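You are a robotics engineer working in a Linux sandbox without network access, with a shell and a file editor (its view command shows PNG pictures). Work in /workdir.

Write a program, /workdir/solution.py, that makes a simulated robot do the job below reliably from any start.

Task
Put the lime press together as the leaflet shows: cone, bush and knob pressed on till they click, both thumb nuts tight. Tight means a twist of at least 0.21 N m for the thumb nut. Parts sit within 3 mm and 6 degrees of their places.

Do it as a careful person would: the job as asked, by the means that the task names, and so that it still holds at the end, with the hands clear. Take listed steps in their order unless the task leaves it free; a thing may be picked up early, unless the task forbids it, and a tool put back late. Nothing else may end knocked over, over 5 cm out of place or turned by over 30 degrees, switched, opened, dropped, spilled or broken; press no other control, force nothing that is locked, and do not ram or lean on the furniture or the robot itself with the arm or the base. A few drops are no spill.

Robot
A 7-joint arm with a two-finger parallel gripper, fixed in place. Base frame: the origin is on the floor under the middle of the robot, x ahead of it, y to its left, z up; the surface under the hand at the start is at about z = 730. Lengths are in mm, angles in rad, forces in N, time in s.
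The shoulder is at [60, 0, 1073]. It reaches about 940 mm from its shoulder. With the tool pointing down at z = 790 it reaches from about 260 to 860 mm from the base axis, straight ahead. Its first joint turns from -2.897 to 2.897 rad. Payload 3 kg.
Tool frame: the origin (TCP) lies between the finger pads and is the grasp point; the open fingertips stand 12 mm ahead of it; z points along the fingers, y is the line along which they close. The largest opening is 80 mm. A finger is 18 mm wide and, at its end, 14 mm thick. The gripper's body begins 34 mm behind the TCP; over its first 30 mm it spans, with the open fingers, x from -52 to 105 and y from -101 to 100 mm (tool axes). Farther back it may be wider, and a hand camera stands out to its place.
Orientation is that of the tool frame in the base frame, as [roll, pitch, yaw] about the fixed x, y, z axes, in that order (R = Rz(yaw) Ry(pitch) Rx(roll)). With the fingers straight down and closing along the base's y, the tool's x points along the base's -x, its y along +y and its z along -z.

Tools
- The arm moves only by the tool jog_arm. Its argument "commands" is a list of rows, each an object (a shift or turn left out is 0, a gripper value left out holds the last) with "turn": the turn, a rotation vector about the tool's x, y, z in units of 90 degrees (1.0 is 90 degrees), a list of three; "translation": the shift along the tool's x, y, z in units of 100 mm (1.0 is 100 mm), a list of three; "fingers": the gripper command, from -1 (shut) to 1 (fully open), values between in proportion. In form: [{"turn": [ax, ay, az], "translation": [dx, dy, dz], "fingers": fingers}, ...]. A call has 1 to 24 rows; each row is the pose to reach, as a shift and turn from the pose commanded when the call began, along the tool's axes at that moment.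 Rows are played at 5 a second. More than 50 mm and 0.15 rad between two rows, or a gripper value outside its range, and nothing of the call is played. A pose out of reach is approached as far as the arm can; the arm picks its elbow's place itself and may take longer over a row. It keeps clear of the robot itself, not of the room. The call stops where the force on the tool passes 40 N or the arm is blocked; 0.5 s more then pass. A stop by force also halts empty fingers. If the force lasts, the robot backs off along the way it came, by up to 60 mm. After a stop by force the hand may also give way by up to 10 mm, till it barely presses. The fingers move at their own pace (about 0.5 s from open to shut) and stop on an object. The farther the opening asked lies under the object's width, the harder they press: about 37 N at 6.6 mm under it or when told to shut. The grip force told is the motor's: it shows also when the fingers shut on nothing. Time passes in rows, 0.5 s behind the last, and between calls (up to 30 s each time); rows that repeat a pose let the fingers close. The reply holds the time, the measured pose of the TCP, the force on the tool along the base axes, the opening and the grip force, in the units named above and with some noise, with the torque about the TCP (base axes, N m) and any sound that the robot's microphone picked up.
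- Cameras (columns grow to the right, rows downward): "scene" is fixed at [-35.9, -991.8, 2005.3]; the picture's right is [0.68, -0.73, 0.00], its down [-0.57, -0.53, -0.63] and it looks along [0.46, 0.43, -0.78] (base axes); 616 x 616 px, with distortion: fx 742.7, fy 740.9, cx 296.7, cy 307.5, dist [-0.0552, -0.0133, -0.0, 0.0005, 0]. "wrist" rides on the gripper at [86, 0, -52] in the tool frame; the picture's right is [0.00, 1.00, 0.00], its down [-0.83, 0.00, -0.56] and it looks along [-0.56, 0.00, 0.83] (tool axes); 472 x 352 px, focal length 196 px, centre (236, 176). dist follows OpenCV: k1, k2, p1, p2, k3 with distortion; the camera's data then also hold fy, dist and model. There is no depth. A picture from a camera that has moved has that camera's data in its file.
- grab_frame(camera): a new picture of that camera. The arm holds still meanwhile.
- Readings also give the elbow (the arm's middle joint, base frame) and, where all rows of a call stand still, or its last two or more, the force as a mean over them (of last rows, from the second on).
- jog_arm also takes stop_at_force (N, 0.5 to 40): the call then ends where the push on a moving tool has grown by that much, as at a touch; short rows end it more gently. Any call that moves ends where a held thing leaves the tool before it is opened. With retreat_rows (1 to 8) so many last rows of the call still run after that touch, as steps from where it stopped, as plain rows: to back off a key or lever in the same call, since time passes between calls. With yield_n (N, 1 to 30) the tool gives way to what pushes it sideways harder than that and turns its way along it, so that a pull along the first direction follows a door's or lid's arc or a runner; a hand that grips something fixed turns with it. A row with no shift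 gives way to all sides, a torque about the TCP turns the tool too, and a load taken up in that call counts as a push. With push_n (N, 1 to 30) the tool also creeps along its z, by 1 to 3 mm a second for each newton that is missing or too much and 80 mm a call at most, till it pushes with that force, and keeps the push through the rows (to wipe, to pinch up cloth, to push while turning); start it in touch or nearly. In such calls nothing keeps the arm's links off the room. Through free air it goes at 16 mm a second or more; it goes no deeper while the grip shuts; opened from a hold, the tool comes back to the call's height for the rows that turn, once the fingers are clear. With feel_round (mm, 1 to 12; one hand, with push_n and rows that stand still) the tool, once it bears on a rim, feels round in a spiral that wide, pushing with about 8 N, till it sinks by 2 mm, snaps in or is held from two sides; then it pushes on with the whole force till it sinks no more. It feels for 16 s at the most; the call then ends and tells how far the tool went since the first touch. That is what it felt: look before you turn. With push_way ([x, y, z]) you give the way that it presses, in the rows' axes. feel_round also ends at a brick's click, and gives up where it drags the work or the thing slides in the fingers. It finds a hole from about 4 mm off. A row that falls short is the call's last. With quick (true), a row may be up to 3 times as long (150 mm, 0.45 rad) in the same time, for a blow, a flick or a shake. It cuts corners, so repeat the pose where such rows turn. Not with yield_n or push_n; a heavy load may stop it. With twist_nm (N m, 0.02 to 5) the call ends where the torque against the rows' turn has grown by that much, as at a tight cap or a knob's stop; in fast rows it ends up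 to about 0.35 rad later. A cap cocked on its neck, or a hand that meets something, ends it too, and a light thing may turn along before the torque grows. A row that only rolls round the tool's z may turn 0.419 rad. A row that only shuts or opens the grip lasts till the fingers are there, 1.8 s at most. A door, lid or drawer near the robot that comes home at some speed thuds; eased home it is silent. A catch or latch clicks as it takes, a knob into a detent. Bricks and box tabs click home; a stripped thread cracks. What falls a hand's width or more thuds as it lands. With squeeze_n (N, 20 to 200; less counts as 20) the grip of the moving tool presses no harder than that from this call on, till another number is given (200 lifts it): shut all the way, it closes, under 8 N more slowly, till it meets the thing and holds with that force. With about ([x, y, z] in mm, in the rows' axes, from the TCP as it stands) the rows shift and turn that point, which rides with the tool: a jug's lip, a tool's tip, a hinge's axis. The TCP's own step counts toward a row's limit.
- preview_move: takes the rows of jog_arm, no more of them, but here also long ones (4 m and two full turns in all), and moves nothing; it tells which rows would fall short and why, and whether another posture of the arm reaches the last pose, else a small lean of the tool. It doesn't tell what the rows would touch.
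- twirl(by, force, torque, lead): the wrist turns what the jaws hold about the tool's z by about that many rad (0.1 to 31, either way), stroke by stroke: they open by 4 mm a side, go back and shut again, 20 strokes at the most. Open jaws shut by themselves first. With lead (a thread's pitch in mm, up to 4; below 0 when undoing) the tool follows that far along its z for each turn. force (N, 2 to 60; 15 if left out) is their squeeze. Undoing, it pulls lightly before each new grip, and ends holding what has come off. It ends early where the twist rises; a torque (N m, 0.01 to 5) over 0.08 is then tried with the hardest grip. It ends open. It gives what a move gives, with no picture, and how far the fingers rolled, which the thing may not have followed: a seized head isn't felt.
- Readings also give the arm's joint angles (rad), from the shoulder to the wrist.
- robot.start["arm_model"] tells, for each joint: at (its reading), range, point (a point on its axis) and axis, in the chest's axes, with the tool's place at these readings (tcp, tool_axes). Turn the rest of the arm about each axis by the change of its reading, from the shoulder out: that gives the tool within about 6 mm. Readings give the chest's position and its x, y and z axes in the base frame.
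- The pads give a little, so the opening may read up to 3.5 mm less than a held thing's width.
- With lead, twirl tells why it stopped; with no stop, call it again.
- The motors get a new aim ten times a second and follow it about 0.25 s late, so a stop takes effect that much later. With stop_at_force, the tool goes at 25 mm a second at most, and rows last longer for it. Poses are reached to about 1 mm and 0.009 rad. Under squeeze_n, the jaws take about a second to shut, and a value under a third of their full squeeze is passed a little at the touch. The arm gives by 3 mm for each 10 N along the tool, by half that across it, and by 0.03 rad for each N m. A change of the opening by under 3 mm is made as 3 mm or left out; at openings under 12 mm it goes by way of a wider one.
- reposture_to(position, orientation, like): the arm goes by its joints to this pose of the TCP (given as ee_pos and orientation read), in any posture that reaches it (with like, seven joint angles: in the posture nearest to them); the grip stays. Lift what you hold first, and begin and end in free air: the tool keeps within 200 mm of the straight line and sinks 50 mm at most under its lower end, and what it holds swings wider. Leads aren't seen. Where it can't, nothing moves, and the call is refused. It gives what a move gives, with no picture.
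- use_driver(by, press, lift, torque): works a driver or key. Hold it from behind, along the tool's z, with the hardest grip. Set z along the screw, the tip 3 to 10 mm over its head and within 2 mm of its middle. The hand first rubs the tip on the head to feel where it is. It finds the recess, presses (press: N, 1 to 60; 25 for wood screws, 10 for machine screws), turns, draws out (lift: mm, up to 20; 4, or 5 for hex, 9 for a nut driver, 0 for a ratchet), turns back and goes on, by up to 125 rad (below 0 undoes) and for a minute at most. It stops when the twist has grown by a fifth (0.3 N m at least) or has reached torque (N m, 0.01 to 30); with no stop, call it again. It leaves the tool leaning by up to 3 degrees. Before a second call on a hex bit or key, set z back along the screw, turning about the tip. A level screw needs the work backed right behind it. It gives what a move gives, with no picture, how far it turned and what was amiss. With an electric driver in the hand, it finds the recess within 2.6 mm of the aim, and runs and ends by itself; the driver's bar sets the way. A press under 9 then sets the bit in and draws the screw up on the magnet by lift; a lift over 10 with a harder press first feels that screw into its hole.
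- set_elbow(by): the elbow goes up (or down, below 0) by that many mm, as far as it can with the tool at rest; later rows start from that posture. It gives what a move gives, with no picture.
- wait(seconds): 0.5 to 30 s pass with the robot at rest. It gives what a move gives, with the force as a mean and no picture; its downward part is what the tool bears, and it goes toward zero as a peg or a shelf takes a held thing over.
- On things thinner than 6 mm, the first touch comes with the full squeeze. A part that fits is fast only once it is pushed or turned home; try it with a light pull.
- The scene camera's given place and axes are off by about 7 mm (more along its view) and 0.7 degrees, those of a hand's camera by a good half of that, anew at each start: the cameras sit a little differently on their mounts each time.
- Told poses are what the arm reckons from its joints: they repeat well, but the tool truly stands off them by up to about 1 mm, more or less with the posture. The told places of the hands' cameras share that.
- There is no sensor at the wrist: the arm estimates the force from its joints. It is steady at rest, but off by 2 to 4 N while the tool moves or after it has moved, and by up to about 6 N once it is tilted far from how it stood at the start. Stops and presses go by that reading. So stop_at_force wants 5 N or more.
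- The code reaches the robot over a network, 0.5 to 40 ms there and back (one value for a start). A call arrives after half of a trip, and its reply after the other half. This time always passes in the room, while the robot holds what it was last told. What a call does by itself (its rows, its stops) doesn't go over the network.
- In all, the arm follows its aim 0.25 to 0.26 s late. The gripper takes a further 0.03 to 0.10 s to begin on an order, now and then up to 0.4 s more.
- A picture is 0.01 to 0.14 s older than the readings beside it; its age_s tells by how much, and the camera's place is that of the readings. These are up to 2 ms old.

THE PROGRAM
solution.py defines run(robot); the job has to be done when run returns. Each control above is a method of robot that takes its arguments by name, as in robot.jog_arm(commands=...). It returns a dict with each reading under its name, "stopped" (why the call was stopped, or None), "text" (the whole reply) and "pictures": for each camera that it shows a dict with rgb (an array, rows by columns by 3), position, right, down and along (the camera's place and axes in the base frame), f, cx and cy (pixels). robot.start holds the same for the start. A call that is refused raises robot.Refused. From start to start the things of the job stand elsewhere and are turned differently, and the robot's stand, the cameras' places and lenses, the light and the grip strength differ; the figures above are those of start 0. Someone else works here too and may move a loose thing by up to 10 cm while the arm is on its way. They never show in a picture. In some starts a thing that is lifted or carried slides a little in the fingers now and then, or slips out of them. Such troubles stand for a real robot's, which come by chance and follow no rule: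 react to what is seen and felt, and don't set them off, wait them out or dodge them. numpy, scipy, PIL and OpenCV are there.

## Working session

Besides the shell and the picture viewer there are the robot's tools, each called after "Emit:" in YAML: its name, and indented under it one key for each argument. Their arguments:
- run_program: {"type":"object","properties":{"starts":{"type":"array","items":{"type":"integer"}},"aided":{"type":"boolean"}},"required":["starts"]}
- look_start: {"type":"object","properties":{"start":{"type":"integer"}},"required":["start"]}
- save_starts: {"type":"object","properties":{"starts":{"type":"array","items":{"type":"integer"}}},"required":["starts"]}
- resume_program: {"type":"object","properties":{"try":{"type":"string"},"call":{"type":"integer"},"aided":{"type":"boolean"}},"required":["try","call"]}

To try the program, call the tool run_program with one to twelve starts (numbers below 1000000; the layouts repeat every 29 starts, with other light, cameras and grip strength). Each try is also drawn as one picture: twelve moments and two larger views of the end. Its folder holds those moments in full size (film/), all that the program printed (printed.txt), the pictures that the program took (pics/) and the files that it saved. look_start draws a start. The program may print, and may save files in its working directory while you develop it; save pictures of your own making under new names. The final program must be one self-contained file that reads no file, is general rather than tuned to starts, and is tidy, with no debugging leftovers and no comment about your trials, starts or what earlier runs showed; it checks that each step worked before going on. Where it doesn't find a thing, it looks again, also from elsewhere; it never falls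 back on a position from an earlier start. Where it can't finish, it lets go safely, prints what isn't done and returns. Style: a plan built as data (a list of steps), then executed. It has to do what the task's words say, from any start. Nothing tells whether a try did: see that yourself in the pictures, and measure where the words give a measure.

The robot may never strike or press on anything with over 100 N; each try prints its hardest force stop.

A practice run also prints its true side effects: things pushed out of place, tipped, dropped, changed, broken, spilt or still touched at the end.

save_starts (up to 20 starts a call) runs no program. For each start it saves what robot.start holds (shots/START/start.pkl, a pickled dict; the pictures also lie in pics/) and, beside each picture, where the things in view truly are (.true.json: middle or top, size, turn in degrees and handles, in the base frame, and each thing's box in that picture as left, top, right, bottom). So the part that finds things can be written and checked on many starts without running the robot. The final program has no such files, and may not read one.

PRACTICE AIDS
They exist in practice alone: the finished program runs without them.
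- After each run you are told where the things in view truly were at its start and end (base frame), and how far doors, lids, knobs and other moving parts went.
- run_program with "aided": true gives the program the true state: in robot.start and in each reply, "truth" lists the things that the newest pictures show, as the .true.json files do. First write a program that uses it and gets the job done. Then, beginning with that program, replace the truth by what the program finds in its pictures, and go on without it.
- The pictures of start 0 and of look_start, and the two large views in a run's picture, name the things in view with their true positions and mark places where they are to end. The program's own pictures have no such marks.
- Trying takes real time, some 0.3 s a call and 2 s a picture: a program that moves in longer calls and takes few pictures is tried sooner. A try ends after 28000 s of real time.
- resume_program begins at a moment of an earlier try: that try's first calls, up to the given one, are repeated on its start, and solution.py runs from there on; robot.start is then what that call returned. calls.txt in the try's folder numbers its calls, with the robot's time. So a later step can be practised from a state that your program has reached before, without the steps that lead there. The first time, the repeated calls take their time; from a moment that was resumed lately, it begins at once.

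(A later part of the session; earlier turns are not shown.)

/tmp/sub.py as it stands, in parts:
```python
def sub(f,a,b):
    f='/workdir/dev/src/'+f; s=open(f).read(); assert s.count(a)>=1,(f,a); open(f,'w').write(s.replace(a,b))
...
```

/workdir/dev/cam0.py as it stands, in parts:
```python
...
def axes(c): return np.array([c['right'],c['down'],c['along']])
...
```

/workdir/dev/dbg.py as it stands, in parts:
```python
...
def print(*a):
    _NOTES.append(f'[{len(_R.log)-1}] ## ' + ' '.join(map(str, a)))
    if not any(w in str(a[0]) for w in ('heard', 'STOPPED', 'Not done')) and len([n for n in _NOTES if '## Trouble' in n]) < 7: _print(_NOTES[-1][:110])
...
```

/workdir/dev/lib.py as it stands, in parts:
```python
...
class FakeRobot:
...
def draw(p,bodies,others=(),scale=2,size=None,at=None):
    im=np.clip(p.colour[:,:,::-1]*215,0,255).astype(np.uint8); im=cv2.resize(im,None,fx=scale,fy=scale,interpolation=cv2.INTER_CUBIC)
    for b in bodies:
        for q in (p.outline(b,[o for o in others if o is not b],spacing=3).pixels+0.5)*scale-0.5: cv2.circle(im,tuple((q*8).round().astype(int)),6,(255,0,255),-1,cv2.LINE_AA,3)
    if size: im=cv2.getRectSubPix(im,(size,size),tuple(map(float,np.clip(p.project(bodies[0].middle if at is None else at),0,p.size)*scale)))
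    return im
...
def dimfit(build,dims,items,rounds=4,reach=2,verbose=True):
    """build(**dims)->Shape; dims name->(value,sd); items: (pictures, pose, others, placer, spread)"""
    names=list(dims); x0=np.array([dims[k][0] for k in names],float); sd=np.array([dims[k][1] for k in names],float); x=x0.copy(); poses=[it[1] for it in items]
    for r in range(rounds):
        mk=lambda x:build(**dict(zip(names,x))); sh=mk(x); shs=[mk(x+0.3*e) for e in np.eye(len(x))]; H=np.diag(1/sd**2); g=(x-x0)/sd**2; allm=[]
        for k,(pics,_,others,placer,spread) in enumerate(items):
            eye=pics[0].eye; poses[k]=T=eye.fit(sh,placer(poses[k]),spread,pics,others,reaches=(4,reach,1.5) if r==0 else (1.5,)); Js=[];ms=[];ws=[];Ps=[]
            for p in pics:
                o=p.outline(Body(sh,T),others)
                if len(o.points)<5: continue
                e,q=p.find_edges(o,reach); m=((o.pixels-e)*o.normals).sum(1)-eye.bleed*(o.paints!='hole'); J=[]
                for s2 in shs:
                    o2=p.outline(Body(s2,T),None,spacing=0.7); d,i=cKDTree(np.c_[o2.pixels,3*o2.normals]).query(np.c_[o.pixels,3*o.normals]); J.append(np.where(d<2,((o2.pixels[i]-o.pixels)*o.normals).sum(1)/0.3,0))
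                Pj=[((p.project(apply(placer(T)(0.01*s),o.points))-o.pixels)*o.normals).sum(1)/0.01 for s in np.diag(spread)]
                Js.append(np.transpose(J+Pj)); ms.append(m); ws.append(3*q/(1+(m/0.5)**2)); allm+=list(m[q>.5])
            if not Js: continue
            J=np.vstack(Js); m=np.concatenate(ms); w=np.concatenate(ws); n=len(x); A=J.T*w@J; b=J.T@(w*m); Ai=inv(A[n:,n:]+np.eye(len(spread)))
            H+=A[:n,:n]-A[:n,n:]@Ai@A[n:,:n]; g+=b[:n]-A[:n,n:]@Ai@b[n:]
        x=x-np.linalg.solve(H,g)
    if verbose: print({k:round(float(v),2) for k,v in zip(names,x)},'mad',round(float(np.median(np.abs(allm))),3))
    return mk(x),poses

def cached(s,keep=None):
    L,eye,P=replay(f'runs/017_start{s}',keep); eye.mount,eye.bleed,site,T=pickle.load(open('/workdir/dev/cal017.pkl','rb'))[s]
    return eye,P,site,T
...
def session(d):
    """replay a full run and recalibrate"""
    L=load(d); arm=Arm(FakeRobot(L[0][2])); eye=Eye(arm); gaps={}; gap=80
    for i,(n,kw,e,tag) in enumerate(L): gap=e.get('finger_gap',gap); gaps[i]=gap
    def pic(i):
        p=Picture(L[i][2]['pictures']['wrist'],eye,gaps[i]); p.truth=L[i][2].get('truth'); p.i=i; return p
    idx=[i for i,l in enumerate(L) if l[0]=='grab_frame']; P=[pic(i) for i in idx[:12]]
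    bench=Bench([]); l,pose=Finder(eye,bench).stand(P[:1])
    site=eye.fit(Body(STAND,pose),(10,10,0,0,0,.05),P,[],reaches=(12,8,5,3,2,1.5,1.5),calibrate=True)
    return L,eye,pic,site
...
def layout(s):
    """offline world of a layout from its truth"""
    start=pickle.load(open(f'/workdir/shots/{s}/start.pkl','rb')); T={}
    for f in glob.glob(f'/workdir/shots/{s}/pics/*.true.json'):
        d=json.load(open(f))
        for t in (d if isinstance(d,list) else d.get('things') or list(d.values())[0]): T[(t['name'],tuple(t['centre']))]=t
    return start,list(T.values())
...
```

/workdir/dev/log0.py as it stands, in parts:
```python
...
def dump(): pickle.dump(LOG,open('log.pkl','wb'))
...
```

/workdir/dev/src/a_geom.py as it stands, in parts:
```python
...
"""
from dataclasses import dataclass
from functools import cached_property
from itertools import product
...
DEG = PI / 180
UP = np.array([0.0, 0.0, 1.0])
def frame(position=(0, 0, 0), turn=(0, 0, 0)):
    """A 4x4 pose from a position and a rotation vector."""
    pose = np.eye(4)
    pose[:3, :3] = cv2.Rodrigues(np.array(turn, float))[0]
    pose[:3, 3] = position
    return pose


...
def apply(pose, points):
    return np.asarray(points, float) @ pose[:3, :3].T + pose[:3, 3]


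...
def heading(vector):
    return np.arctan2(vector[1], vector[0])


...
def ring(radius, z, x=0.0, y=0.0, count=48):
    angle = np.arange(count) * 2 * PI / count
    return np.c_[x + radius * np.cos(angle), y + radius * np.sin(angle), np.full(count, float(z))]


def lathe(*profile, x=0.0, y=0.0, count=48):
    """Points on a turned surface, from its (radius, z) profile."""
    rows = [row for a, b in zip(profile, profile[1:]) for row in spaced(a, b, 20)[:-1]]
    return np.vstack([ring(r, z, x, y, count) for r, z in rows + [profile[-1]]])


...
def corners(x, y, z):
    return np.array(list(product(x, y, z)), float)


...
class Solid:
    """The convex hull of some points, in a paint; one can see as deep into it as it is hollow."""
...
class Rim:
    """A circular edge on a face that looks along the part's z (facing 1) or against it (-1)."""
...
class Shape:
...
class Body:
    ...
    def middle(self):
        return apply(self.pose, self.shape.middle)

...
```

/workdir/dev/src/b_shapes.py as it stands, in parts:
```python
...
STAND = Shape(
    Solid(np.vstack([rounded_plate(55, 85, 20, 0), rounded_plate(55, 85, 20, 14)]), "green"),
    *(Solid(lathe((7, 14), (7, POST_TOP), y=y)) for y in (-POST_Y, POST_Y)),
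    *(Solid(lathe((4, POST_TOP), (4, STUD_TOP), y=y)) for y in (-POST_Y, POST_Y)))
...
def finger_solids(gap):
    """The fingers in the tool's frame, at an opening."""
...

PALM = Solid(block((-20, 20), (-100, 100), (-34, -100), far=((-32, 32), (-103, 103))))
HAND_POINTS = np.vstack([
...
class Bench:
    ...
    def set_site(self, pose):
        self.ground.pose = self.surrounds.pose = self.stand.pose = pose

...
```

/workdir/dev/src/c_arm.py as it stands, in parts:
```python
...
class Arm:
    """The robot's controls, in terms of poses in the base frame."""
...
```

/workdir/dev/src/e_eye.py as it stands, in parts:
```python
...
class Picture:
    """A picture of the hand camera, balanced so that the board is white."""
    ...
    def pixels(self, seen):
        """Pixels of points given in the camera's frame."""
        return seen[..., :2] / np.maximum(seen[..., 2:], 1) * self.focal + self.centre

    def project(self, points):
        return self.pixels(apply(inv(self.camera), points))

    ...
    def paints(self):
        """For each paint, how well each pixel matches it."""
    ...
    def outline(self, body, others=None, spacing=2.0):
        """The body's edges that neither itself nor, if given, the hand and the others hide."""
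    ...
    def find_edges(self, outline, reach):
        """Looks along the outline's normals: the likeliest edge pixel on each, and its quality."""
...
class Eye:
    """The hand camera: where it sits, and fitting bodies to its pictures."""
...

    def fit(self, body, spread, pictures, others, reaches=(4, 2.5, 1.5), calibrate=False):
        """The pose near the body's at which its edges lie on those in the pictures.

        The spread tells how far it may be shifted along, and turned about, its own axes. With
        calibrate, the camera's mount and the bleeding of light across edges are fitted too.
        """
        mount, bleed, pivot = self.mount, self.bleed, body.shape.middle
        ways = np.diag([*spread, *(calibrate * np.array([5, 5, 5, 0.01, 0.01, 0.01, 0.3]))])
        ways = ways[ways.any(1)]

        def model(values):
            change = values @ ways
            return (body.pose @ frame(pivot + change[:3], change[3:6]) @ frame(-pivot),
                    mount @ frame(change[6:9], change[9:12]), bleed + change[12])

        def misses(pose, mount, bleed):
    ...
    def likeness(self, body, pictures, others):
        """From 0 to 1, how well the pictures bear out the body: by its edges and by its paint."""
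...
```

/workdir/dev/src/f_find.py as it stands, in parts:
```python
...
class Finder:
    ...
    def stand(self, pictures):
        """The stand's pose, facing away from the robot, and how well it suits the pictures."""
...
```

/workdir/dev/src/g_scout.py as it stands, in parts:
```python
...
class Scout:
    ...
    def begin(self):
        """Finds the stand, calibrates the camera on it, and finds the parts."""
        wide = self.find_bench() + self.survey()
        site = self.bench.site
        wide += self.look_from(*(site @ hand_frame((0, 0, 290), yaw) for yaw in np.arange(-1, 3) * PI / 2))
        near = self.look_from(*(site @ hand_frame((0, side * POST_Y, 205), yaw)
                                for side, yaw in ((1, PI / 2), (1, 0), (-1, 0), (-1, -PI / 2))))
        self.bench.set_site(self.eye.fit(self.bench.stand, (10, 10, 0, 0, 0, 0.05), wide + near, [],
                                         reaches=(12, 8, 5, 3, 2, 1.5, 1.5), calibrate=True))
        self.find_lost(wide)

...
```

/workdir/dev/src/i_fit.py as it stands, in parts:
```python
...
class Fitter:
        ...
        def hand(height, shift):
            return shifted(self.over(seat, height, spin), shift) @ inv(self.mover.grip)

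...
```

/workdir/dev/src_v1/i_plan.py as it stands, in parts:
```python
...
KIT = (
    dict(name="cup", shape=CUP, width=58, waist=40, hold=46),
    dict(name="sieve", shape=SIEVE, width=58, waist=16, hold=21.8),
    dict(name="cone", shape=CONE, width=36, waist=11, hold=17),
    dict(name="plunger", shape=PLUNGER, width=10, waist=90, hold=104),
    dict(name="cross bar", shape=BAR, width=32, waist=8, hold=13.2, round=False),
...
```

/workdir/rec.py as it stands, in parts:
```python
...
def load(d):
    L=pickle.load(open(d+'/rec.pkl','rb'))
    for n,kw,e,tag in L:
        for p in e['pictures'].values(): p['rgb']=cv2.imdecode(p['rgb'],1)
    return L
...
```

View /workdir/v/a.png

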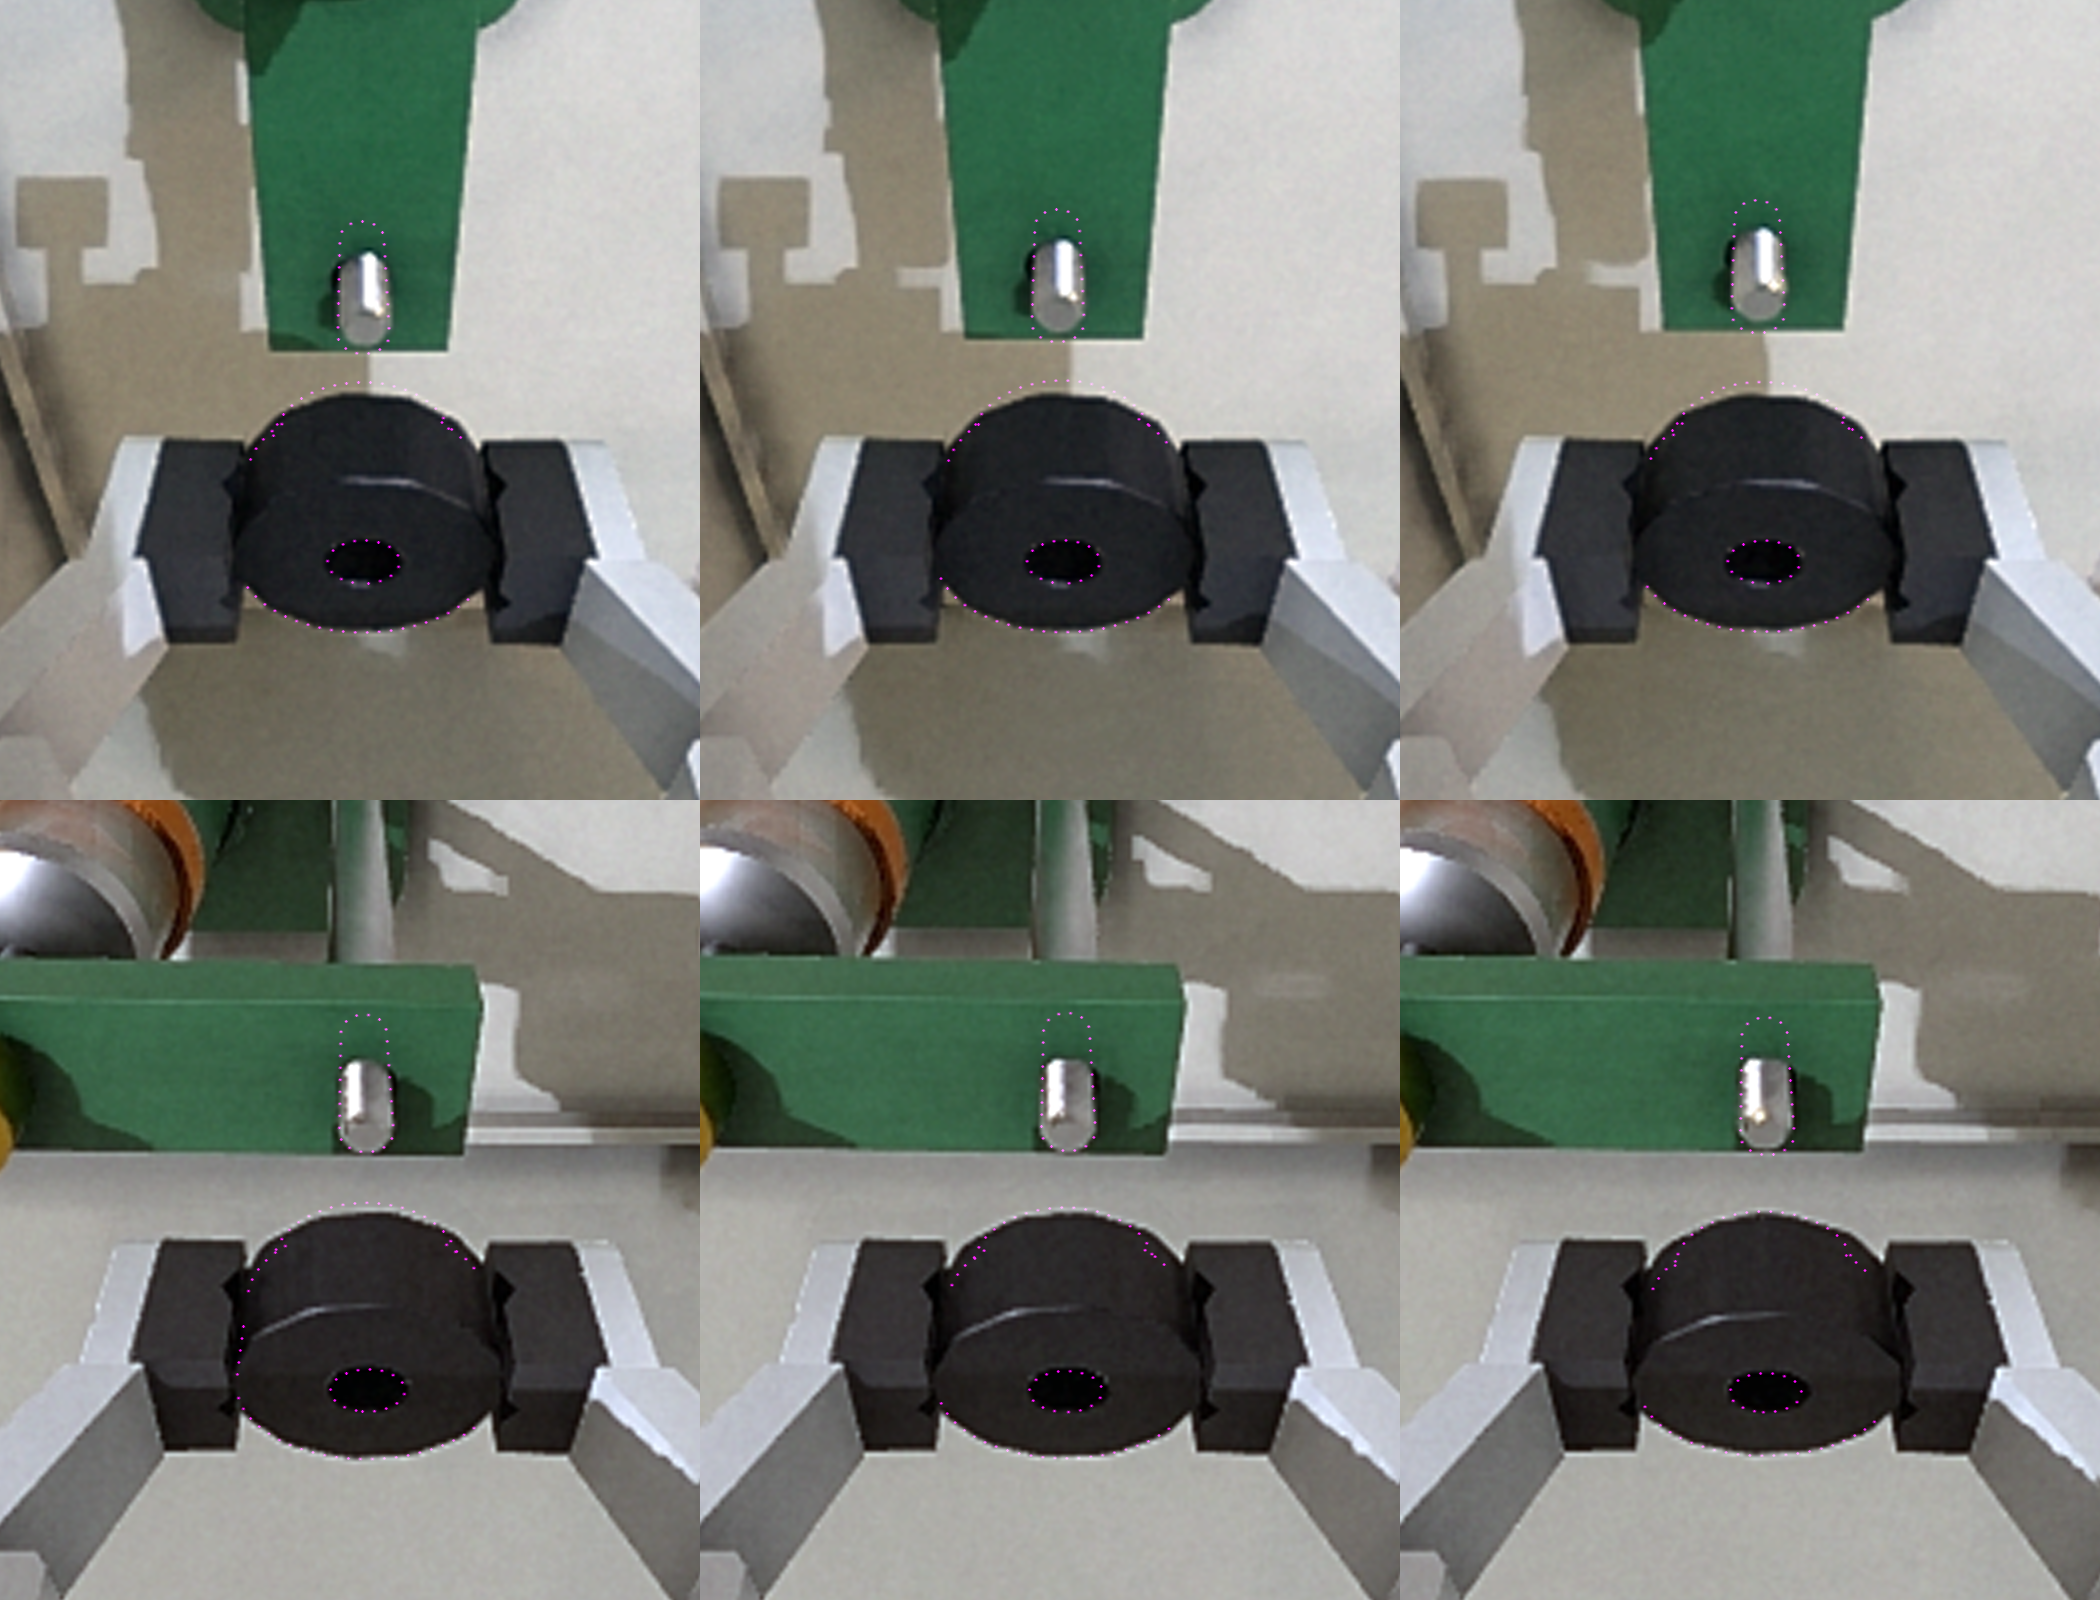

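```bash
cd /workdir; cat > /tmp/t19.py <<'E'
exec(open('/workdir/dev/lib.py').read())
L,eye,pic,site=session('runs/027_start23'); ims=[]
idx=[i for i,l in enumerate(L) if l[0]=='grab_frame']
gaps={}
for i in idx:
    g=[L[j][2]['finger_gap'] for j in range(i) if 'finger_gap' in L[j][2]][-1]; gaps[i]=g
print({i:g for i,g in gaps.items()})
for i in (idx[1],idx[5],295,idx[-1]):
    p=pic(i); im=draw(p,[Body(Shape(*finger_solids(gaps[i])[::2]),p.hand)],scale=5) if False else draw(p,[],scale=5)
    ims.append(im[1080:1760,500:1860])
cv2.imwrite('/workdir/v/a.png',cv2.resize(np.vstack([np.hstack(ims[:2]),np.hstack(ims[2:])]),None,fx=.72,fy=.72))
E
python3 /tmp/t19.py
```

```text
{3: 79.9, 7: 79.9, 9: 79.9, 11: 79.9, 13: 79.9, 15: 79.9, 17: 79.9, 19: 79.9, 21: 79.9, 23: 79.9, 25: 79.9, 27: 79.9, 31: 79.9, 33: 79.9, 38: 74.2, 42: 57.2, 44: 57.2, 53: 70.2, 55: 70.2, 58: 74.2, 62: 57.2, 67: 57.2, 69: 57.2, 77: 70.2, 80: 70.2, 84: 70.2, 86: 70.2, 90: 74.2, 94: 56.5, 99: 56.5, 101: 56.5, 108: 69.5, 111: 69.5, 115: 69.5, 118: 69.5, 121: 51.5, 125: 35.3, 129: 35.3, 131: 35.3, 137: 48.2, 139: 48.2, 141: 48.2, 150: 0.0, 152: 0.0, 154: 0.0, 156: 0.0, 159: 33.8, 163: 9.7, 167: 9.7, 175: 21.6, 177: 21.6, 179: 21.6, 181: 21.6, 184: 47.5, 188: 31.7, 194: 31.7, 196: 31.7, 205: 43.9, 207: 43.9, 209: 43.9, 211: 43.9, 214: 43.9, 218: 26.6, 223: 26.6, 231: 40.0, 233: 40.0, 235: 40.0, 246: 14.8, 248: 14.8, 250: 14.8, 252: 14.8, 255: 45.7, 259: 29.2, 264: 29.2, 270: 41.8, 272: 41.8, 274: 41.8, 286: 41.8, 288: 41.8, 290: 41.8, 292: 41.8, 295: 45.7, 299: 29.2, 304: 29.2, 308: 28.8, 312: 28.8, 316: 28.8, 320: 28.8, 324: 28.8, 328: 28.8, 332: 28.8, 336: 28.8, 340: 28.8, 345: 28.8, 354: 79.9, 356: 79.9, 358: 79.9, 360: 79.9, 362: 79.9, 365: 45.7, 369: 29.2, 374: 29.2, 378: 29.2, 382: 29.2, 386: 29.2, 390: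 29.2, 396: 41.4, 398: 41.4, 400: 41.4, 412: 41.4, 414: 41.4, 416: 41.4, 418: 41.4, 421: 54.4, 425: 36.7, 427: 36.7, 436: 49.7, 438: 49.7, 441: 53.6, 445: 36.7, 447: 36.7, 456: 49.7, 458: 49.7, 461: 53.6, 465: 36.7, 470: 36.7, 476: 49.7, 478: 49.7, 480: 49.7, 489: 0.0, 491: 0.0}
```

View /workdir/v/a.png

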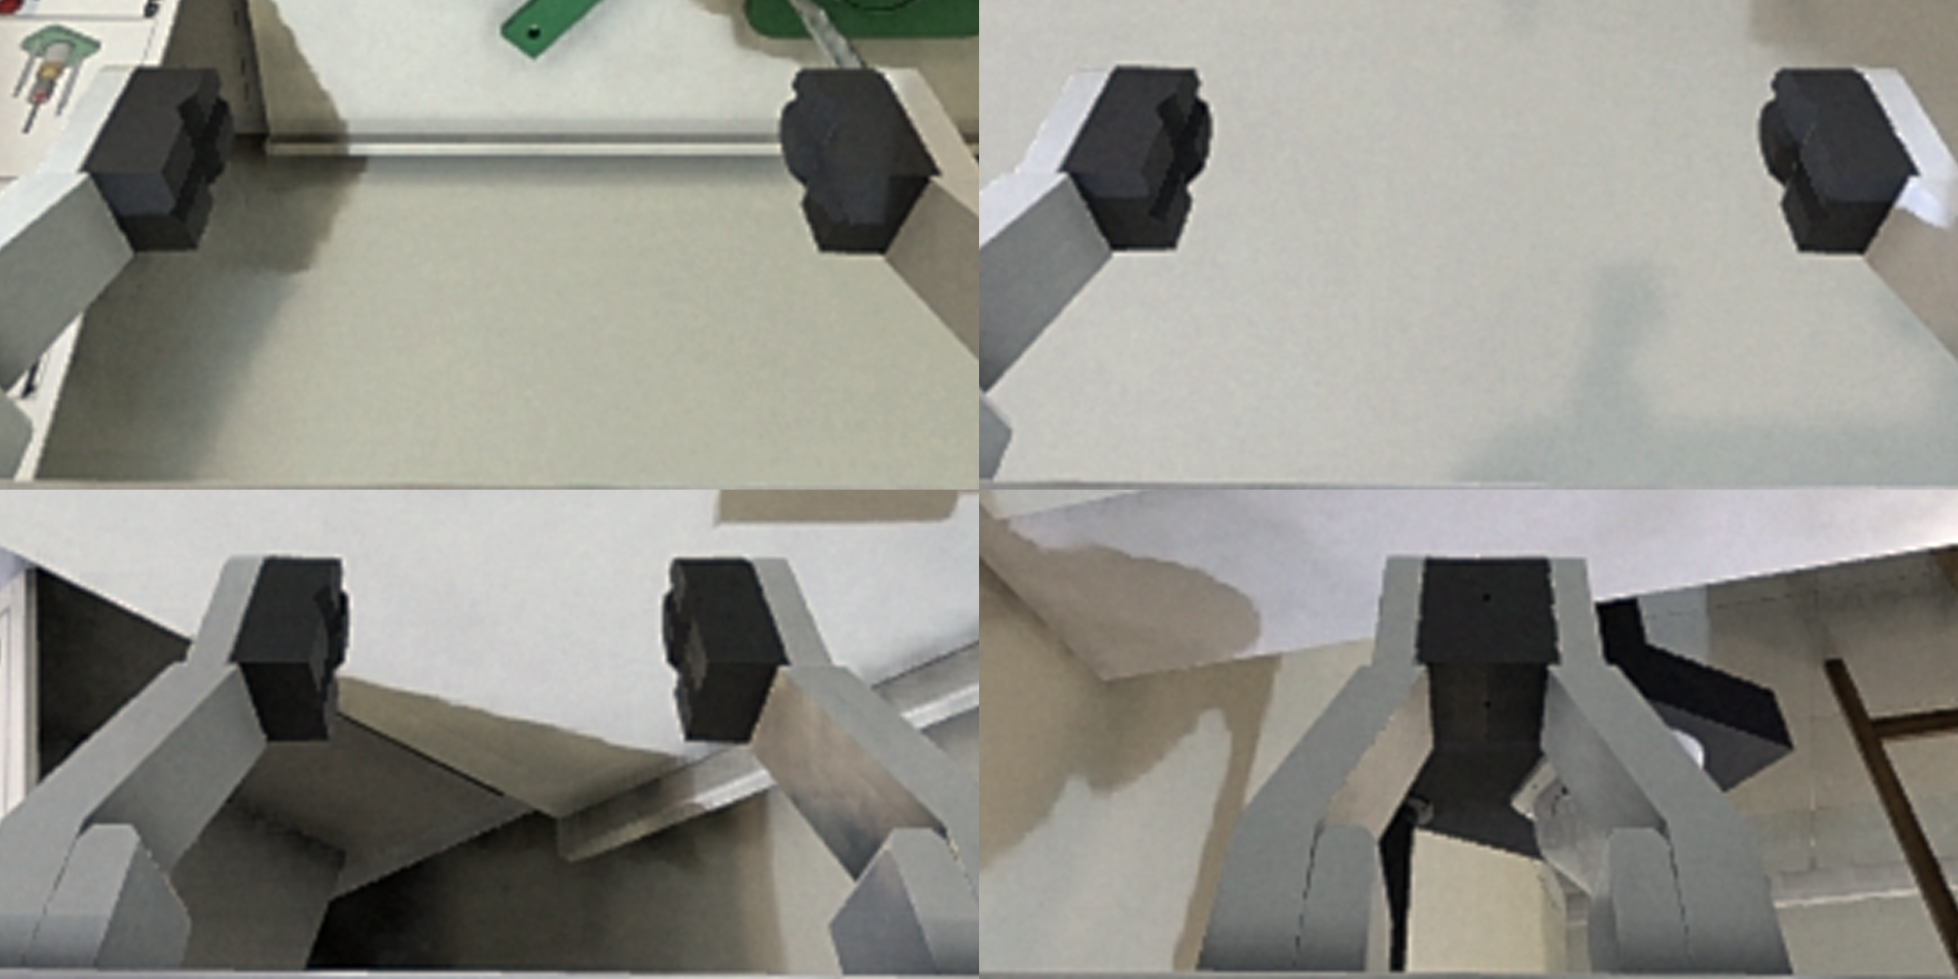

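```bash
cd /workdir; cat > /tmp/t20.py <<'E'
exec(open('/workdir/dev/lib.py').read())
import os
runs=sorted(glob.glob('runs/02[67]_start*'))+['runs/023_start13','runs/023_start20','runs/024_start4','runs/024_start6','runs/020_start8']
if not os.path.exists('/tmp/cal.pkl'):
    C={}
    for d in runs:
        L,eye,pic,site=session(d); C[d]=(eye.mount,eye.bleed,site)
    pickle.dump(C,open('/tmp/cal.pkl','wb'))
E
cat >> dev/lib.py <<'E'
def quick(d):
    """session with cached calibration"""
    L=load(d); arm=Arm(FakeRobot(L[0][2])); eye=Eye(arm); gaps={}; gap=80
    for i,(n,kw,e,tag) in enumerate(L): gap=e.get('finger_gap',gap); gaps[i]=gap
    def pic(i):
        p=Picture(L[i][2]['pictures']['wrist'],eye,gaps[i]); p.truth=L[i][2].get('truth'); p.i=i; p.gap=gaps[i]; return p
    eye.mount,eye.bleed,site=pickle.load(open('/tmp/cal.pkl','rb'))[d]
    return L,eye,pic,site,[i for i,l in enumerate(L) if l[0]=='grab_frame']
E
time python3 /tmp/t20.py
cat > /tmp/t21.py <<'E'
exec(open('/workdir/dev/lib.py').read())
def pads(gap,xa=-8.7,xb=8.7,y0=0,y1=8.5,z0=-8,z1=10):
    return Shape(*(Solid(corners((xa,xb),(s*(gap/2+y0),s*(gap/2+y1)),(z0,z1)),'dark') for s in (-1,1)))
ims=[]
for d in list(pickle.load(open('/tmp/cal.pkl','rb')))[:6]:
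    L,eye,pic,site,idx=quick(d); p=pic(idx[5]); p.blinds=[Body(Shape(PALM),p.hand)]
    b=Body(pads(p.gap),p.hand); b.pose=eye.fit(b,(2,2,2,0,0,0),[p],[],(6,4,2.5,1.5)); print(d,(inv(p.hand)@b.pose)[:3,3],eye.bleed)
    im=draw(p,[b],scale=5); c=(p.project(b.middle)*5).astype(int); ims.append(im[c[1]-170:c[1]+170,c[0]-650:c[0]+650])
cv2.imwrite('/workdir/v/a.png',np.vstack(ims[:4]))
E
python3 /tmp/t21.py
```

```text
runs/026_start2 [ 0.88 -0.49  0.87] 0.30741909522262695
runs/026_start5 [ 1.39 -0.39  1.37] 0.2951539913145004
runs/027_start0 [0.79 0.71 1.77] 0.3484172008004322
runs/027_start2 [ 1.   -0.42  0.72] 0.30726836233323596
runs/027_start20 [ 1.34 -0.76  0.5 ] 0.26133143793277025
runs/027_start23 [1.9  0.71 0.45] 0.28400214608018376
real	0m15.207s
user	0m14.689s
sys	0m0.756s
```

View /workdir/v/a.png

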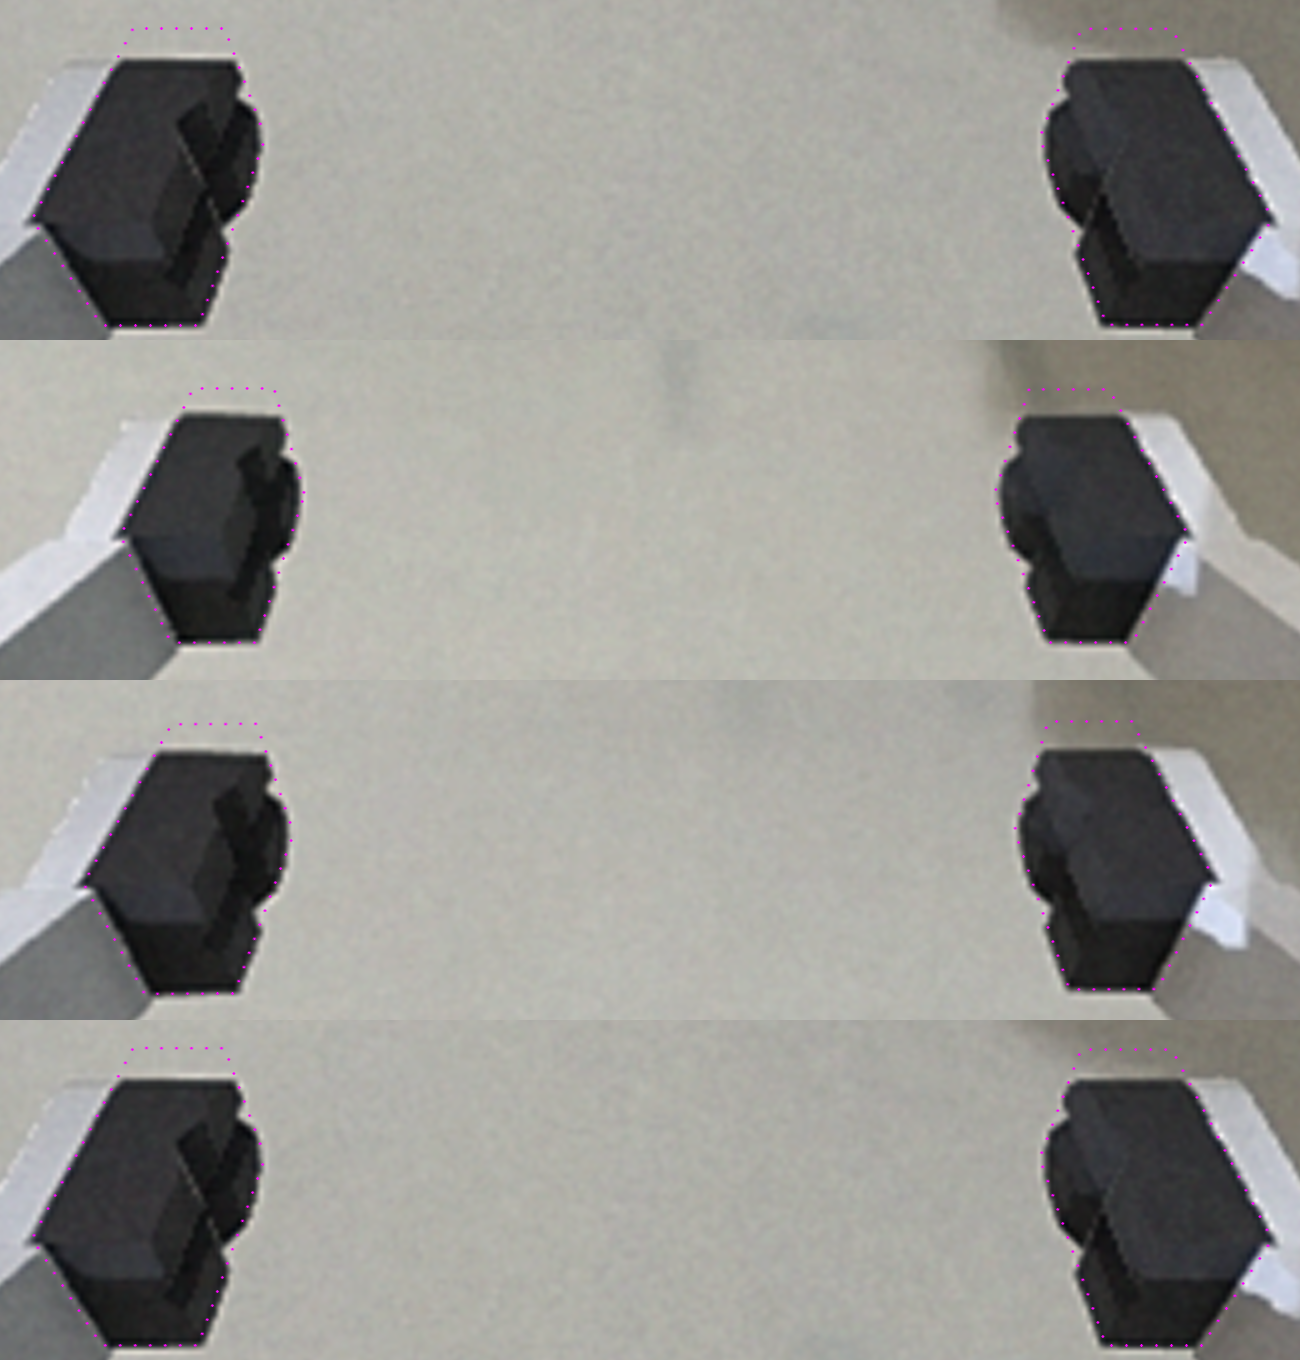

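```bash
cd /workdir; cat > /tmp/t21.py <<'E'
exec(open('/workdir/dev/lib.py').read())
def pads(gap,xa=-8.7,xb=8.7,y0=0.3,y1=8.5,z0=-7,z1=8):
    return Shape(*(Solid(corners((xa,xb),(s*(gap/2+y0),s*(gap/2+y1)),(z0,z1)),'dark') for s in (-1,1)))
items=[]
for d in list(pickle.load(open('/tmp/cal.pkl','rb'))):
    if d in('runs/027_start2','runs/023_start20'): continue
    L,eye,pic,site,idx=quick(d); items.append((d,eye,[pic(i) for i in idx[4:12]]))
for s in (1,3,9,15,19,27):
    eye,P,site,T=cached(s,('cal',)); items.append((s,eye,P[:8]))
for _,_,P in items:
    for p in P: p.blinds=[Body(Shape(PALM),p.hand)]; p.paints; p.paints={'dark':p.paints['dark']}
dims=dict(xa=-8.,xb=9.,y0=0.3,y1=8.5,z0=-7,z1=8)
from scipy.optimize import least_squares
for it in range(3):
    D=[]
    for d,eye,P in items:
        T=[]
        for p in P:
            b=Body(pads(p.gap,**dims),p.hand); b.pose=eye.fit(b,(2,2,2,0,0,0),[p],[],(4,2.5,1.5)); T.append(np.r_[(inv(p.hand)@b.pose)[:3,3],eye.likeness(b,[p],[])])
        T=np.array(T); D.append(np.median(T,0))
        if it==2: print(d,np.median(T,0),T.std(0),round(eye.bleed,2))
    D=np.array(D); m=D.mean(0); print(dims,m,D.std(0))
    for k in('xa','xb'): dims[k]+=m[0]
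    for k in('z0','z1'): dims[k]+=m[2]
    # residual per side
    R={k:[] for k in ('tip','rear','outer','inner')}
    for (d,eye,P),t in zip(items,D):
        p=P[1]; b=Body(pads(p.gap,**dims),p.hand@frame(t[:3]-m[:3]*(1,0,1))); o=p.outline(b,[]); e,q=p.find_edges(o,1.5); r=((e-o.pixels)*o.normals).sum(1)+eye.bleed
        side=np.sign(o.pixels[:,0]-p.centre[0])*o.normals[:,0]
        for k,mask in (('tip',o.normals[:,1]<-.95),('rear',o.normals[:,1]>.95),('outer',side>.5),('inner',side<-.5)): R[k].append(np.median(r[mask&(q>.5)])*100/p.focal)
    print({k:(round(np.nanmean(v),2),round(np.nanstd(v),2)) for k,v in R.items()})
    dims['z1']+=np.nanmean(R['tip'])/0.8; dims['z0']-=np.nanmean(R['rear'])/0.9; dims['y1']+=np.nanmean(R['outer']); dims['y0']-=np.nanmean(R['inner'])
E
python3 /tmp/t21.py 2>&1 | sed 's/np.float64//g'
```

```text
{'xa': -8.0, 'xb': 9.0, 'y0': 0.3, 'y1': 8.5, 'z0': -7, 'z1': 8} [0.31 0.11 0.29 0.32] [0.47 0.43 0.39 0.02]
{'tip': ((-0.02), (0.06)), 'rear': ((0.38), (0.1)), 'outer': ((0.3), (0.19)), 'inner': ((0.64), (0.17))}
{'xa': (-7.691247216707624), 'xb': (9.308752783292375), 'y0': (-0.34236505589559113), 'y1': (8.800394842013969), 'z0': (-7.13104343645272), 'z1': (8.263517365438933)} [-0.17  0.06  0.41  0.39] [0.39 0.52 0.39 0.02]
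{'tip': ((-0.25), (0.11)), 'rear': ((0.27), (0.08)), 'outer': ((0.33), (0.11)), 'inner': ((0.06), (0.04))}
runs/026_start2 [-0.49 -0.49  0.07  0.39] [0.09 0.02 0.2  0.07] 0.31
runs/026_start5 [ 0.38 -0.4   0.31  0.42] [0.04 0.03 0.35 0.05] 0.3
runs/027_start0 [-0.32  0.72  0.74  0.4 ] [0.11 0.06 0.4  0.06] 0.35
runs/027_start20 [ 0.18 -0.8  -0.4   0.41] [0.06 0.04 0.23 0.08] 0.26
runs/027_start23 [ 0.63  0.72 -0.29  0.4 ] [0.09 0.06 0.25 0.06] 0.28
runs/027_start25 [ 0.52 -0.75  0.59  0.39] [0.07 0.03 0.27 0.07] 0.42
runs/027_start7 [0.09 1.07 0.71 0.41] [0.06 0.03 0.15 0.07] 0.25
runs/023_start13 [ 0.38  0.36 -0.02  0.37] [0.08 0.07 0.33 0.05] 0.34
runs/024_start4 [0.5  0.14 0.15 0.38] [0.06 0.02 0.19 0.08] 0.33
runs/024_start6 [0.15 0.34 0.56 0.43] [0.05 0.01 0.14 0.07] 0.28
runs/020_start8 [ 0.03 -0.14  0.29  0.43] [0.1  0.02 0.28 0.07] 0.26
1 [-0.73 -0.13  0.57  0.44] [0.29 0.04 0.32 0.09] 0.37
3 [-0.14 -0.47 -0.06  0.45] [0.18 0.05 0.28 0.08] 0.43
9 [-0.29 -0.02 -0.35  0.42] [0.17 0.08 0.42 0.06] 0.37
15 [-0.18  0.64 -0.07  0.37] [0.16 0.04 0.34 0.07] 0.36
19 [-0.52  0.35  0.34  0.44] [0.25 0.04 0.34 0.09] 0.29
27 [0.19 0.02 0.52 0.41] [0.22 0.04 0.34 0.08] 0.43
{'xa': (-7.863746372820128), 'xb': (9.136253627179872), 'y0': (-0.40355376434574775), 'y1': (9.127233804272635), 'z0': (-7.021164340649522), 'z1': (8.366576155451348)} [0.02 0.07 0.22 0.41] [0.39 0.53 0.36 0.02]
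{'tip': ((-0.19), (0.08)), 'rear': ((0.19), (0.12)), 'outer': ((0.12), (0.05)), 'inner': ((0.01), (0.04))}
```

```bash
cd /workdir; python3 - <<'E'
exec(open('dev/sub.py').read())
sub('a_geom.py','from dataclasses import dataclass\n','from copy import copy\nfrom dataclasses import dataclass\n')
sub('b_shapes.py','''PALM = Solid(''','''def pads(gap):
    """The black pads of the fingers, as the camera sees them."""
    return Shape(*(Solid(corners((-7.9, 9.1), (s * (gap / 2 - 0.4), s * (gap / 2 + 9.2)), (-7, 8.3)), "dark")
                   for s in (-1, 1)))


PALM = Solid(''')
sub('e_eye.py','''    def fit(self, body, spread, pictures, others, reaches=(4, 2.5, 1.5), calibrate=False):''','''    def calibrate(self, stand, pictures):
        """Learns the camera's place from the pads and its turn from the stand; tells the stand's pose."""
        spread, turn = (10, 10, 0, 0, 0, 0.05), (0.01, 0.01, 0.01)
        pose = self.fit(stand, spread, pictures, [], (12, 8, 5, 3, 2, 1.5, 1.5), slack=(5, 5, 5, *turn, 0.3))
        from_hand = [copy(picture) for picture in pictures]
        for picture in from_hand:
            picture.hand = np.eye(4)
        self.fit(Body(pads(self.arm.gap), np.eye(4)), np.zeros(6), from_hand, None, slack=(1, 1, 1, 0, 0, 0, 0))
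        return self.fit(Body(stand.shape, pose), spread, pictures, [], (2, 1.5, 1.5), slack=(0, 0, 0, *turn, 0))

    def fit(self, body, spread, pictures, others, reaches=(4, 2.5, 1.5), slack=(0,) * 7):''')
sub('e_eye.py','''        The spread tells how far it may be shifted along, and turned about, its own axes. With
        calibrate, the camera's mount and the bleeding of light across edges are fitted too.
''','''        The spread tells how far it may be shifted along, and turned about, its own axes. The slack
        tells the same for the camera in the tool's frame, and for the bleeding of light across edges.
''')
sub('e_eye.py','ways = np.diag([*spread, *(calibrate * np.array([5, 5, 5, 0.01, 0.01, 0.01, 0.3]))])','ways = np.diag([*spread, *slack])')
sub('e_eye.py','mount @ frame(change[6:9], change[9:12]), bleed','frame(change[6:9], change[9:12]) @ mount, bleed')
sub('g_scout.py','''        self.bench.set_site(self.eye.fit(self.bench.stand, (10, 10, 0, 0, 0, 0.05), wide + near, [],
                                         reaches=(12, 8, 5, 3, 2, 1.5, 1.5), calibrate=True))
''','''        self.bench.set_site(self.eye.calibrate(self.bench.stand, wide + near))
''')
s=open('dev/lib.py').read()
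s=s.replace("site=eye.fit(Body(STAND,pose),(10,10,0,0,0,.05),P,[],reaches=(12,8,5,3,2,1.5,1.5),calibrate=True)","site=eye.calibrate(Body(STAND,pose),P)")
s=s.replace("poses[k]=T=eye.fit(sh,placer(poses[k]),spread,pics,others,","poses[k]=T=eye.fit(Body(sh,poses[k]),spread,pics,others,").replace("apply(placer(T)(0.01*s),o.points)","apply(T@frame(0.01*s[:3],0.01*s[3:]),o.points)").replace("for s in np.diag(spread)]","for s in np.diag(np.array(spread)+1e-6)]")
open('dev/lib.py','w').write(s)
E
cp /tmp/cal.pkl /tmp/cal_old.pkl; rm /tmp/cal.pkl; python3 /tmp/t20.py; python3 - <<'E'
exec(open('/workdir/dev/lib.py').read())
A=pickle.load(open('/tmp/cal_old.pkl','rb')); B=pickle.load(open('/tmp/cal.pkl','rb'))
for d in A:
    c=B[d][0]@inv(A[d][0]); print(d,c[:3,3],Rotation.from_matrix(c[:3,:3]).as_rotvec()/DEG,B[d][2][:2,3],A[d][2][:2,3])
for t in layout(13)[1]: print(t['name'],t['size'],t['foot_top_z'])
E
```

```text
runs/026_start2 [ 0.52  0.49 -0.19] [ 0.12 -0.09 -0.03] [731.86  50.02] [731.94  49.95]
runs/026_start5 [-0.34  0.42 -0.42] [ 0.09  0.1  -0.03] [517.65 517.28] [517.69 517.18]
runs/027_start0 [ 0.47 -0.71 -0.99] [-0.16 -0.03  0.04] [681.99 -99.61] [682.04 -99.41]
runs/027_start2 [ 0.38  0.38 -0.06] [ 0.08 -0.07 -0.04] [731.88  49.98] [731.93  49.9 ]
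runs/027_start20 [-0.09  0.79  0.31] [ 0.18  0.   -0.04] [624.08 481.79] [624.14 481.7 ]
runs/027_start23 [-0.6  -0.74  0.08] [-0.17  0.11  0.03] [552.24 482.12] [552.12 482.1 ]
runs/027_start25 [-0.46  0.76 -0.64] [ 0.16  0.13 -0.02] [731.88 -50.22] [731.83 -50.36]
runs/027_start7 [-0.07 -1.08 -0.76] [-0.24  0.08  0.05] [681.67 -49.2 ] [681.71 -49.03]
runs/023_start13 [-0.26 -0.39 -0.37] [-0.08  0.08  0.03] [681.33   0.03] [681.29   0.2 ]
runs/023_start20 [ 0.2   0.8  -0.38] [ 0.18 -0.01 -0.04] [624.04 482.  ] [624.14 481.92]
runs/024_start4 [-0.44 -0.14 -0.26] [-0.03  0.11  0.02] [587.51 447.6 ] [587.46 447.59]
runs/024_start6 [-0.12 -0.34 -0.69] [-0.07  0.06  0.02] [682.35 -49.37] [682.31 -49.29]
runs/020_start8 [-0.    0.14 -0.44] [ 0.03  0.03 -0.  ] [588.06 446.91] [588.08 446.9 ]
steel juice cup [58.0, 58.0, 60.0] [742.0, 802.0]
pip sieve [58.0, 58.0, 24.0] [742.0, 766.0]
plunger [49.0, 49.0, 125.0] [742.0, 867.0]
cross bar [170.0, 32.0, 12.0] [742.0, 754.0]
ribbed cone [36.0, 36.0, 36.0] [742.0, 778.0]
guide bush [28.0, 28.0, 21.0] [742.0, 763.0]
thumb nut [30.0, 30.0, 17.0] [742.0, 759.0]
thumb nut [30.0, 30.0, 17.0] [742.0, 759.0]
push knob [38.0, 38.0, 31.0] [742.0, 773.0]
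press stand [170.0, 110.0, 175.0] [742.0, 917.0]
white board [860.0, 360.0, 24.0] [730.0, 754.0]
```

```bash
cd /workdir; cat >> dev/lib.py <<'E'
import re
def picks(name,runs=None,limit=14):
    """(eye, inspect pictures, hover picture, held picture, body) of straight picks of a part"""
    out=[]; shape=next(e['shape'] for e in KIT if e['name']==name)
    for d in runs or pickle.load(open('/tmp/cal.pkl','rb')):
        N=open(d+'/notes.txt').read().split('\n'); Q=None
        for k,l in enumerate(N):
            m=re.match(r'\[(\d+)\] inspect '+name+r' \S+ \[(.*?)\] t0 ',l)
            if not m or k+2>=len(N) or not re.match(r'\[\d+\] hover .* lean 0',N[k+1]) or '] gap' not in N[k+2]: continue
            Q=Q or quick(d); L,eye,pic,site,idx=Q; j=idx.index(int(m[1])); c=np.array(m[2].split(),float)
            if abs(c[2]-742-shape.middle[2])>3: continue
            P=[pic(i) for i in idx[j-1:j+3]]; yaw=heading(P[2].hand[:3,0])
            out.append((eye,P[:2],P[2],P[3],Body(shape,frame((*c[:2],742),yaw*UP))))
            if len(out)>=limit: return out
    return out
E
cat > /tmp/t22.py <<'E'
exec(open('/workdir/dev/lib.py').read())
X=picks('thumb nut',limit=18); print(len(X))
def nut(rb,hb,r,top,ch,hole): return Shape(Solid(lathe((rb, 0), (rb, hb)), "dark"), Solid(lathe((r, hb), (r, top-ch),(r-ch,top)), "dark"),rims=[Rim(ring(hole, top))])
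items=[(I+[h],b.pose,[],None,(2,2,0,0,0,0)) for e,I,h,g,b in X]+[([g],b.pose,[],None,(.5,1,0,0,0,0)) for e,I,h,g,b in X]
sh,poses=dimfit(nut,dict(rb=(9,3),hb=(5,2),r=(14.7,1),top=(17,1),ch=(.5,.3),hole=(4.2,1)),items)
n=len(X); ims=[]
for k,(e,I,h,g,b) in enumerate(X):
    print((inv(g.hand)@poses[k])[:3,3],(inv(g.hand)@poses[n+k])[:3,3])
    if k<8: ims+=[draw(h,[Body(sh,poses[k])],scale=5,size=380),draw(g,[Body(sh,poses[n+k])],scale=5,size=380)]
cv2.imwrite('/workdir/v/a.png',np.vstack([np.hstack(ims[i:i+4]) for i in range(0,16,4)]))
E
python3 /tmp/t22.py
```

```text
17
{'rb': 8.95, 'hb': 5.55, 'r': 14.63, 'top': 18.17, 'ch': -0.09, 'hole': 4.26} mad 0.24
[-0.49 -0.78 15.91] [ 1.82 -1.66 15.9 ]
[-0.04  0.13 15.03] [-1.1   0.14 15.03]
[-0.34 -0.08 15.  ] [-0.84  0.09 15.  ]
[-0.4  -0.8  15.31] [ 2.33 -1.68 15.31]
[ 0.25 -0.82 15.08] [ 0.36 -0.07 15.08]
[ 0.45  0.72 14.61] [ 0.44  0.08 14.61]
[-0.25  0.42 14.81] [-0.75  0.1  14.82]
[-0.05 -0.39 14.81] [ 0.89 -1.51 14.81]
[ 0.74 -0.1  15.37] [-0.07  0.1  15.37]
[-0.77 -0.33 15.32] [-1.09  0.09 15.32]
[ 1.47  0.19 14.89] [ 1.36  0.03 14.89]
[-0.13 -0.95 15.69] [ 1.43  2.47 15.69]
[ 0.26 -0.3  14.36] [ 2.31  1.55 14.36]
[-0.13  0.45 14.93] [-1.94  0.59 14.93]
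[ 0.    0.32 14.62] [-0.6  -0.19 14.62]
[-0.79  0.05 14.7 ] [-1.41  0.01 14.7 ]
[ 1.   -0.26 13.36] [ 0.07 -0.11 13.36]
```

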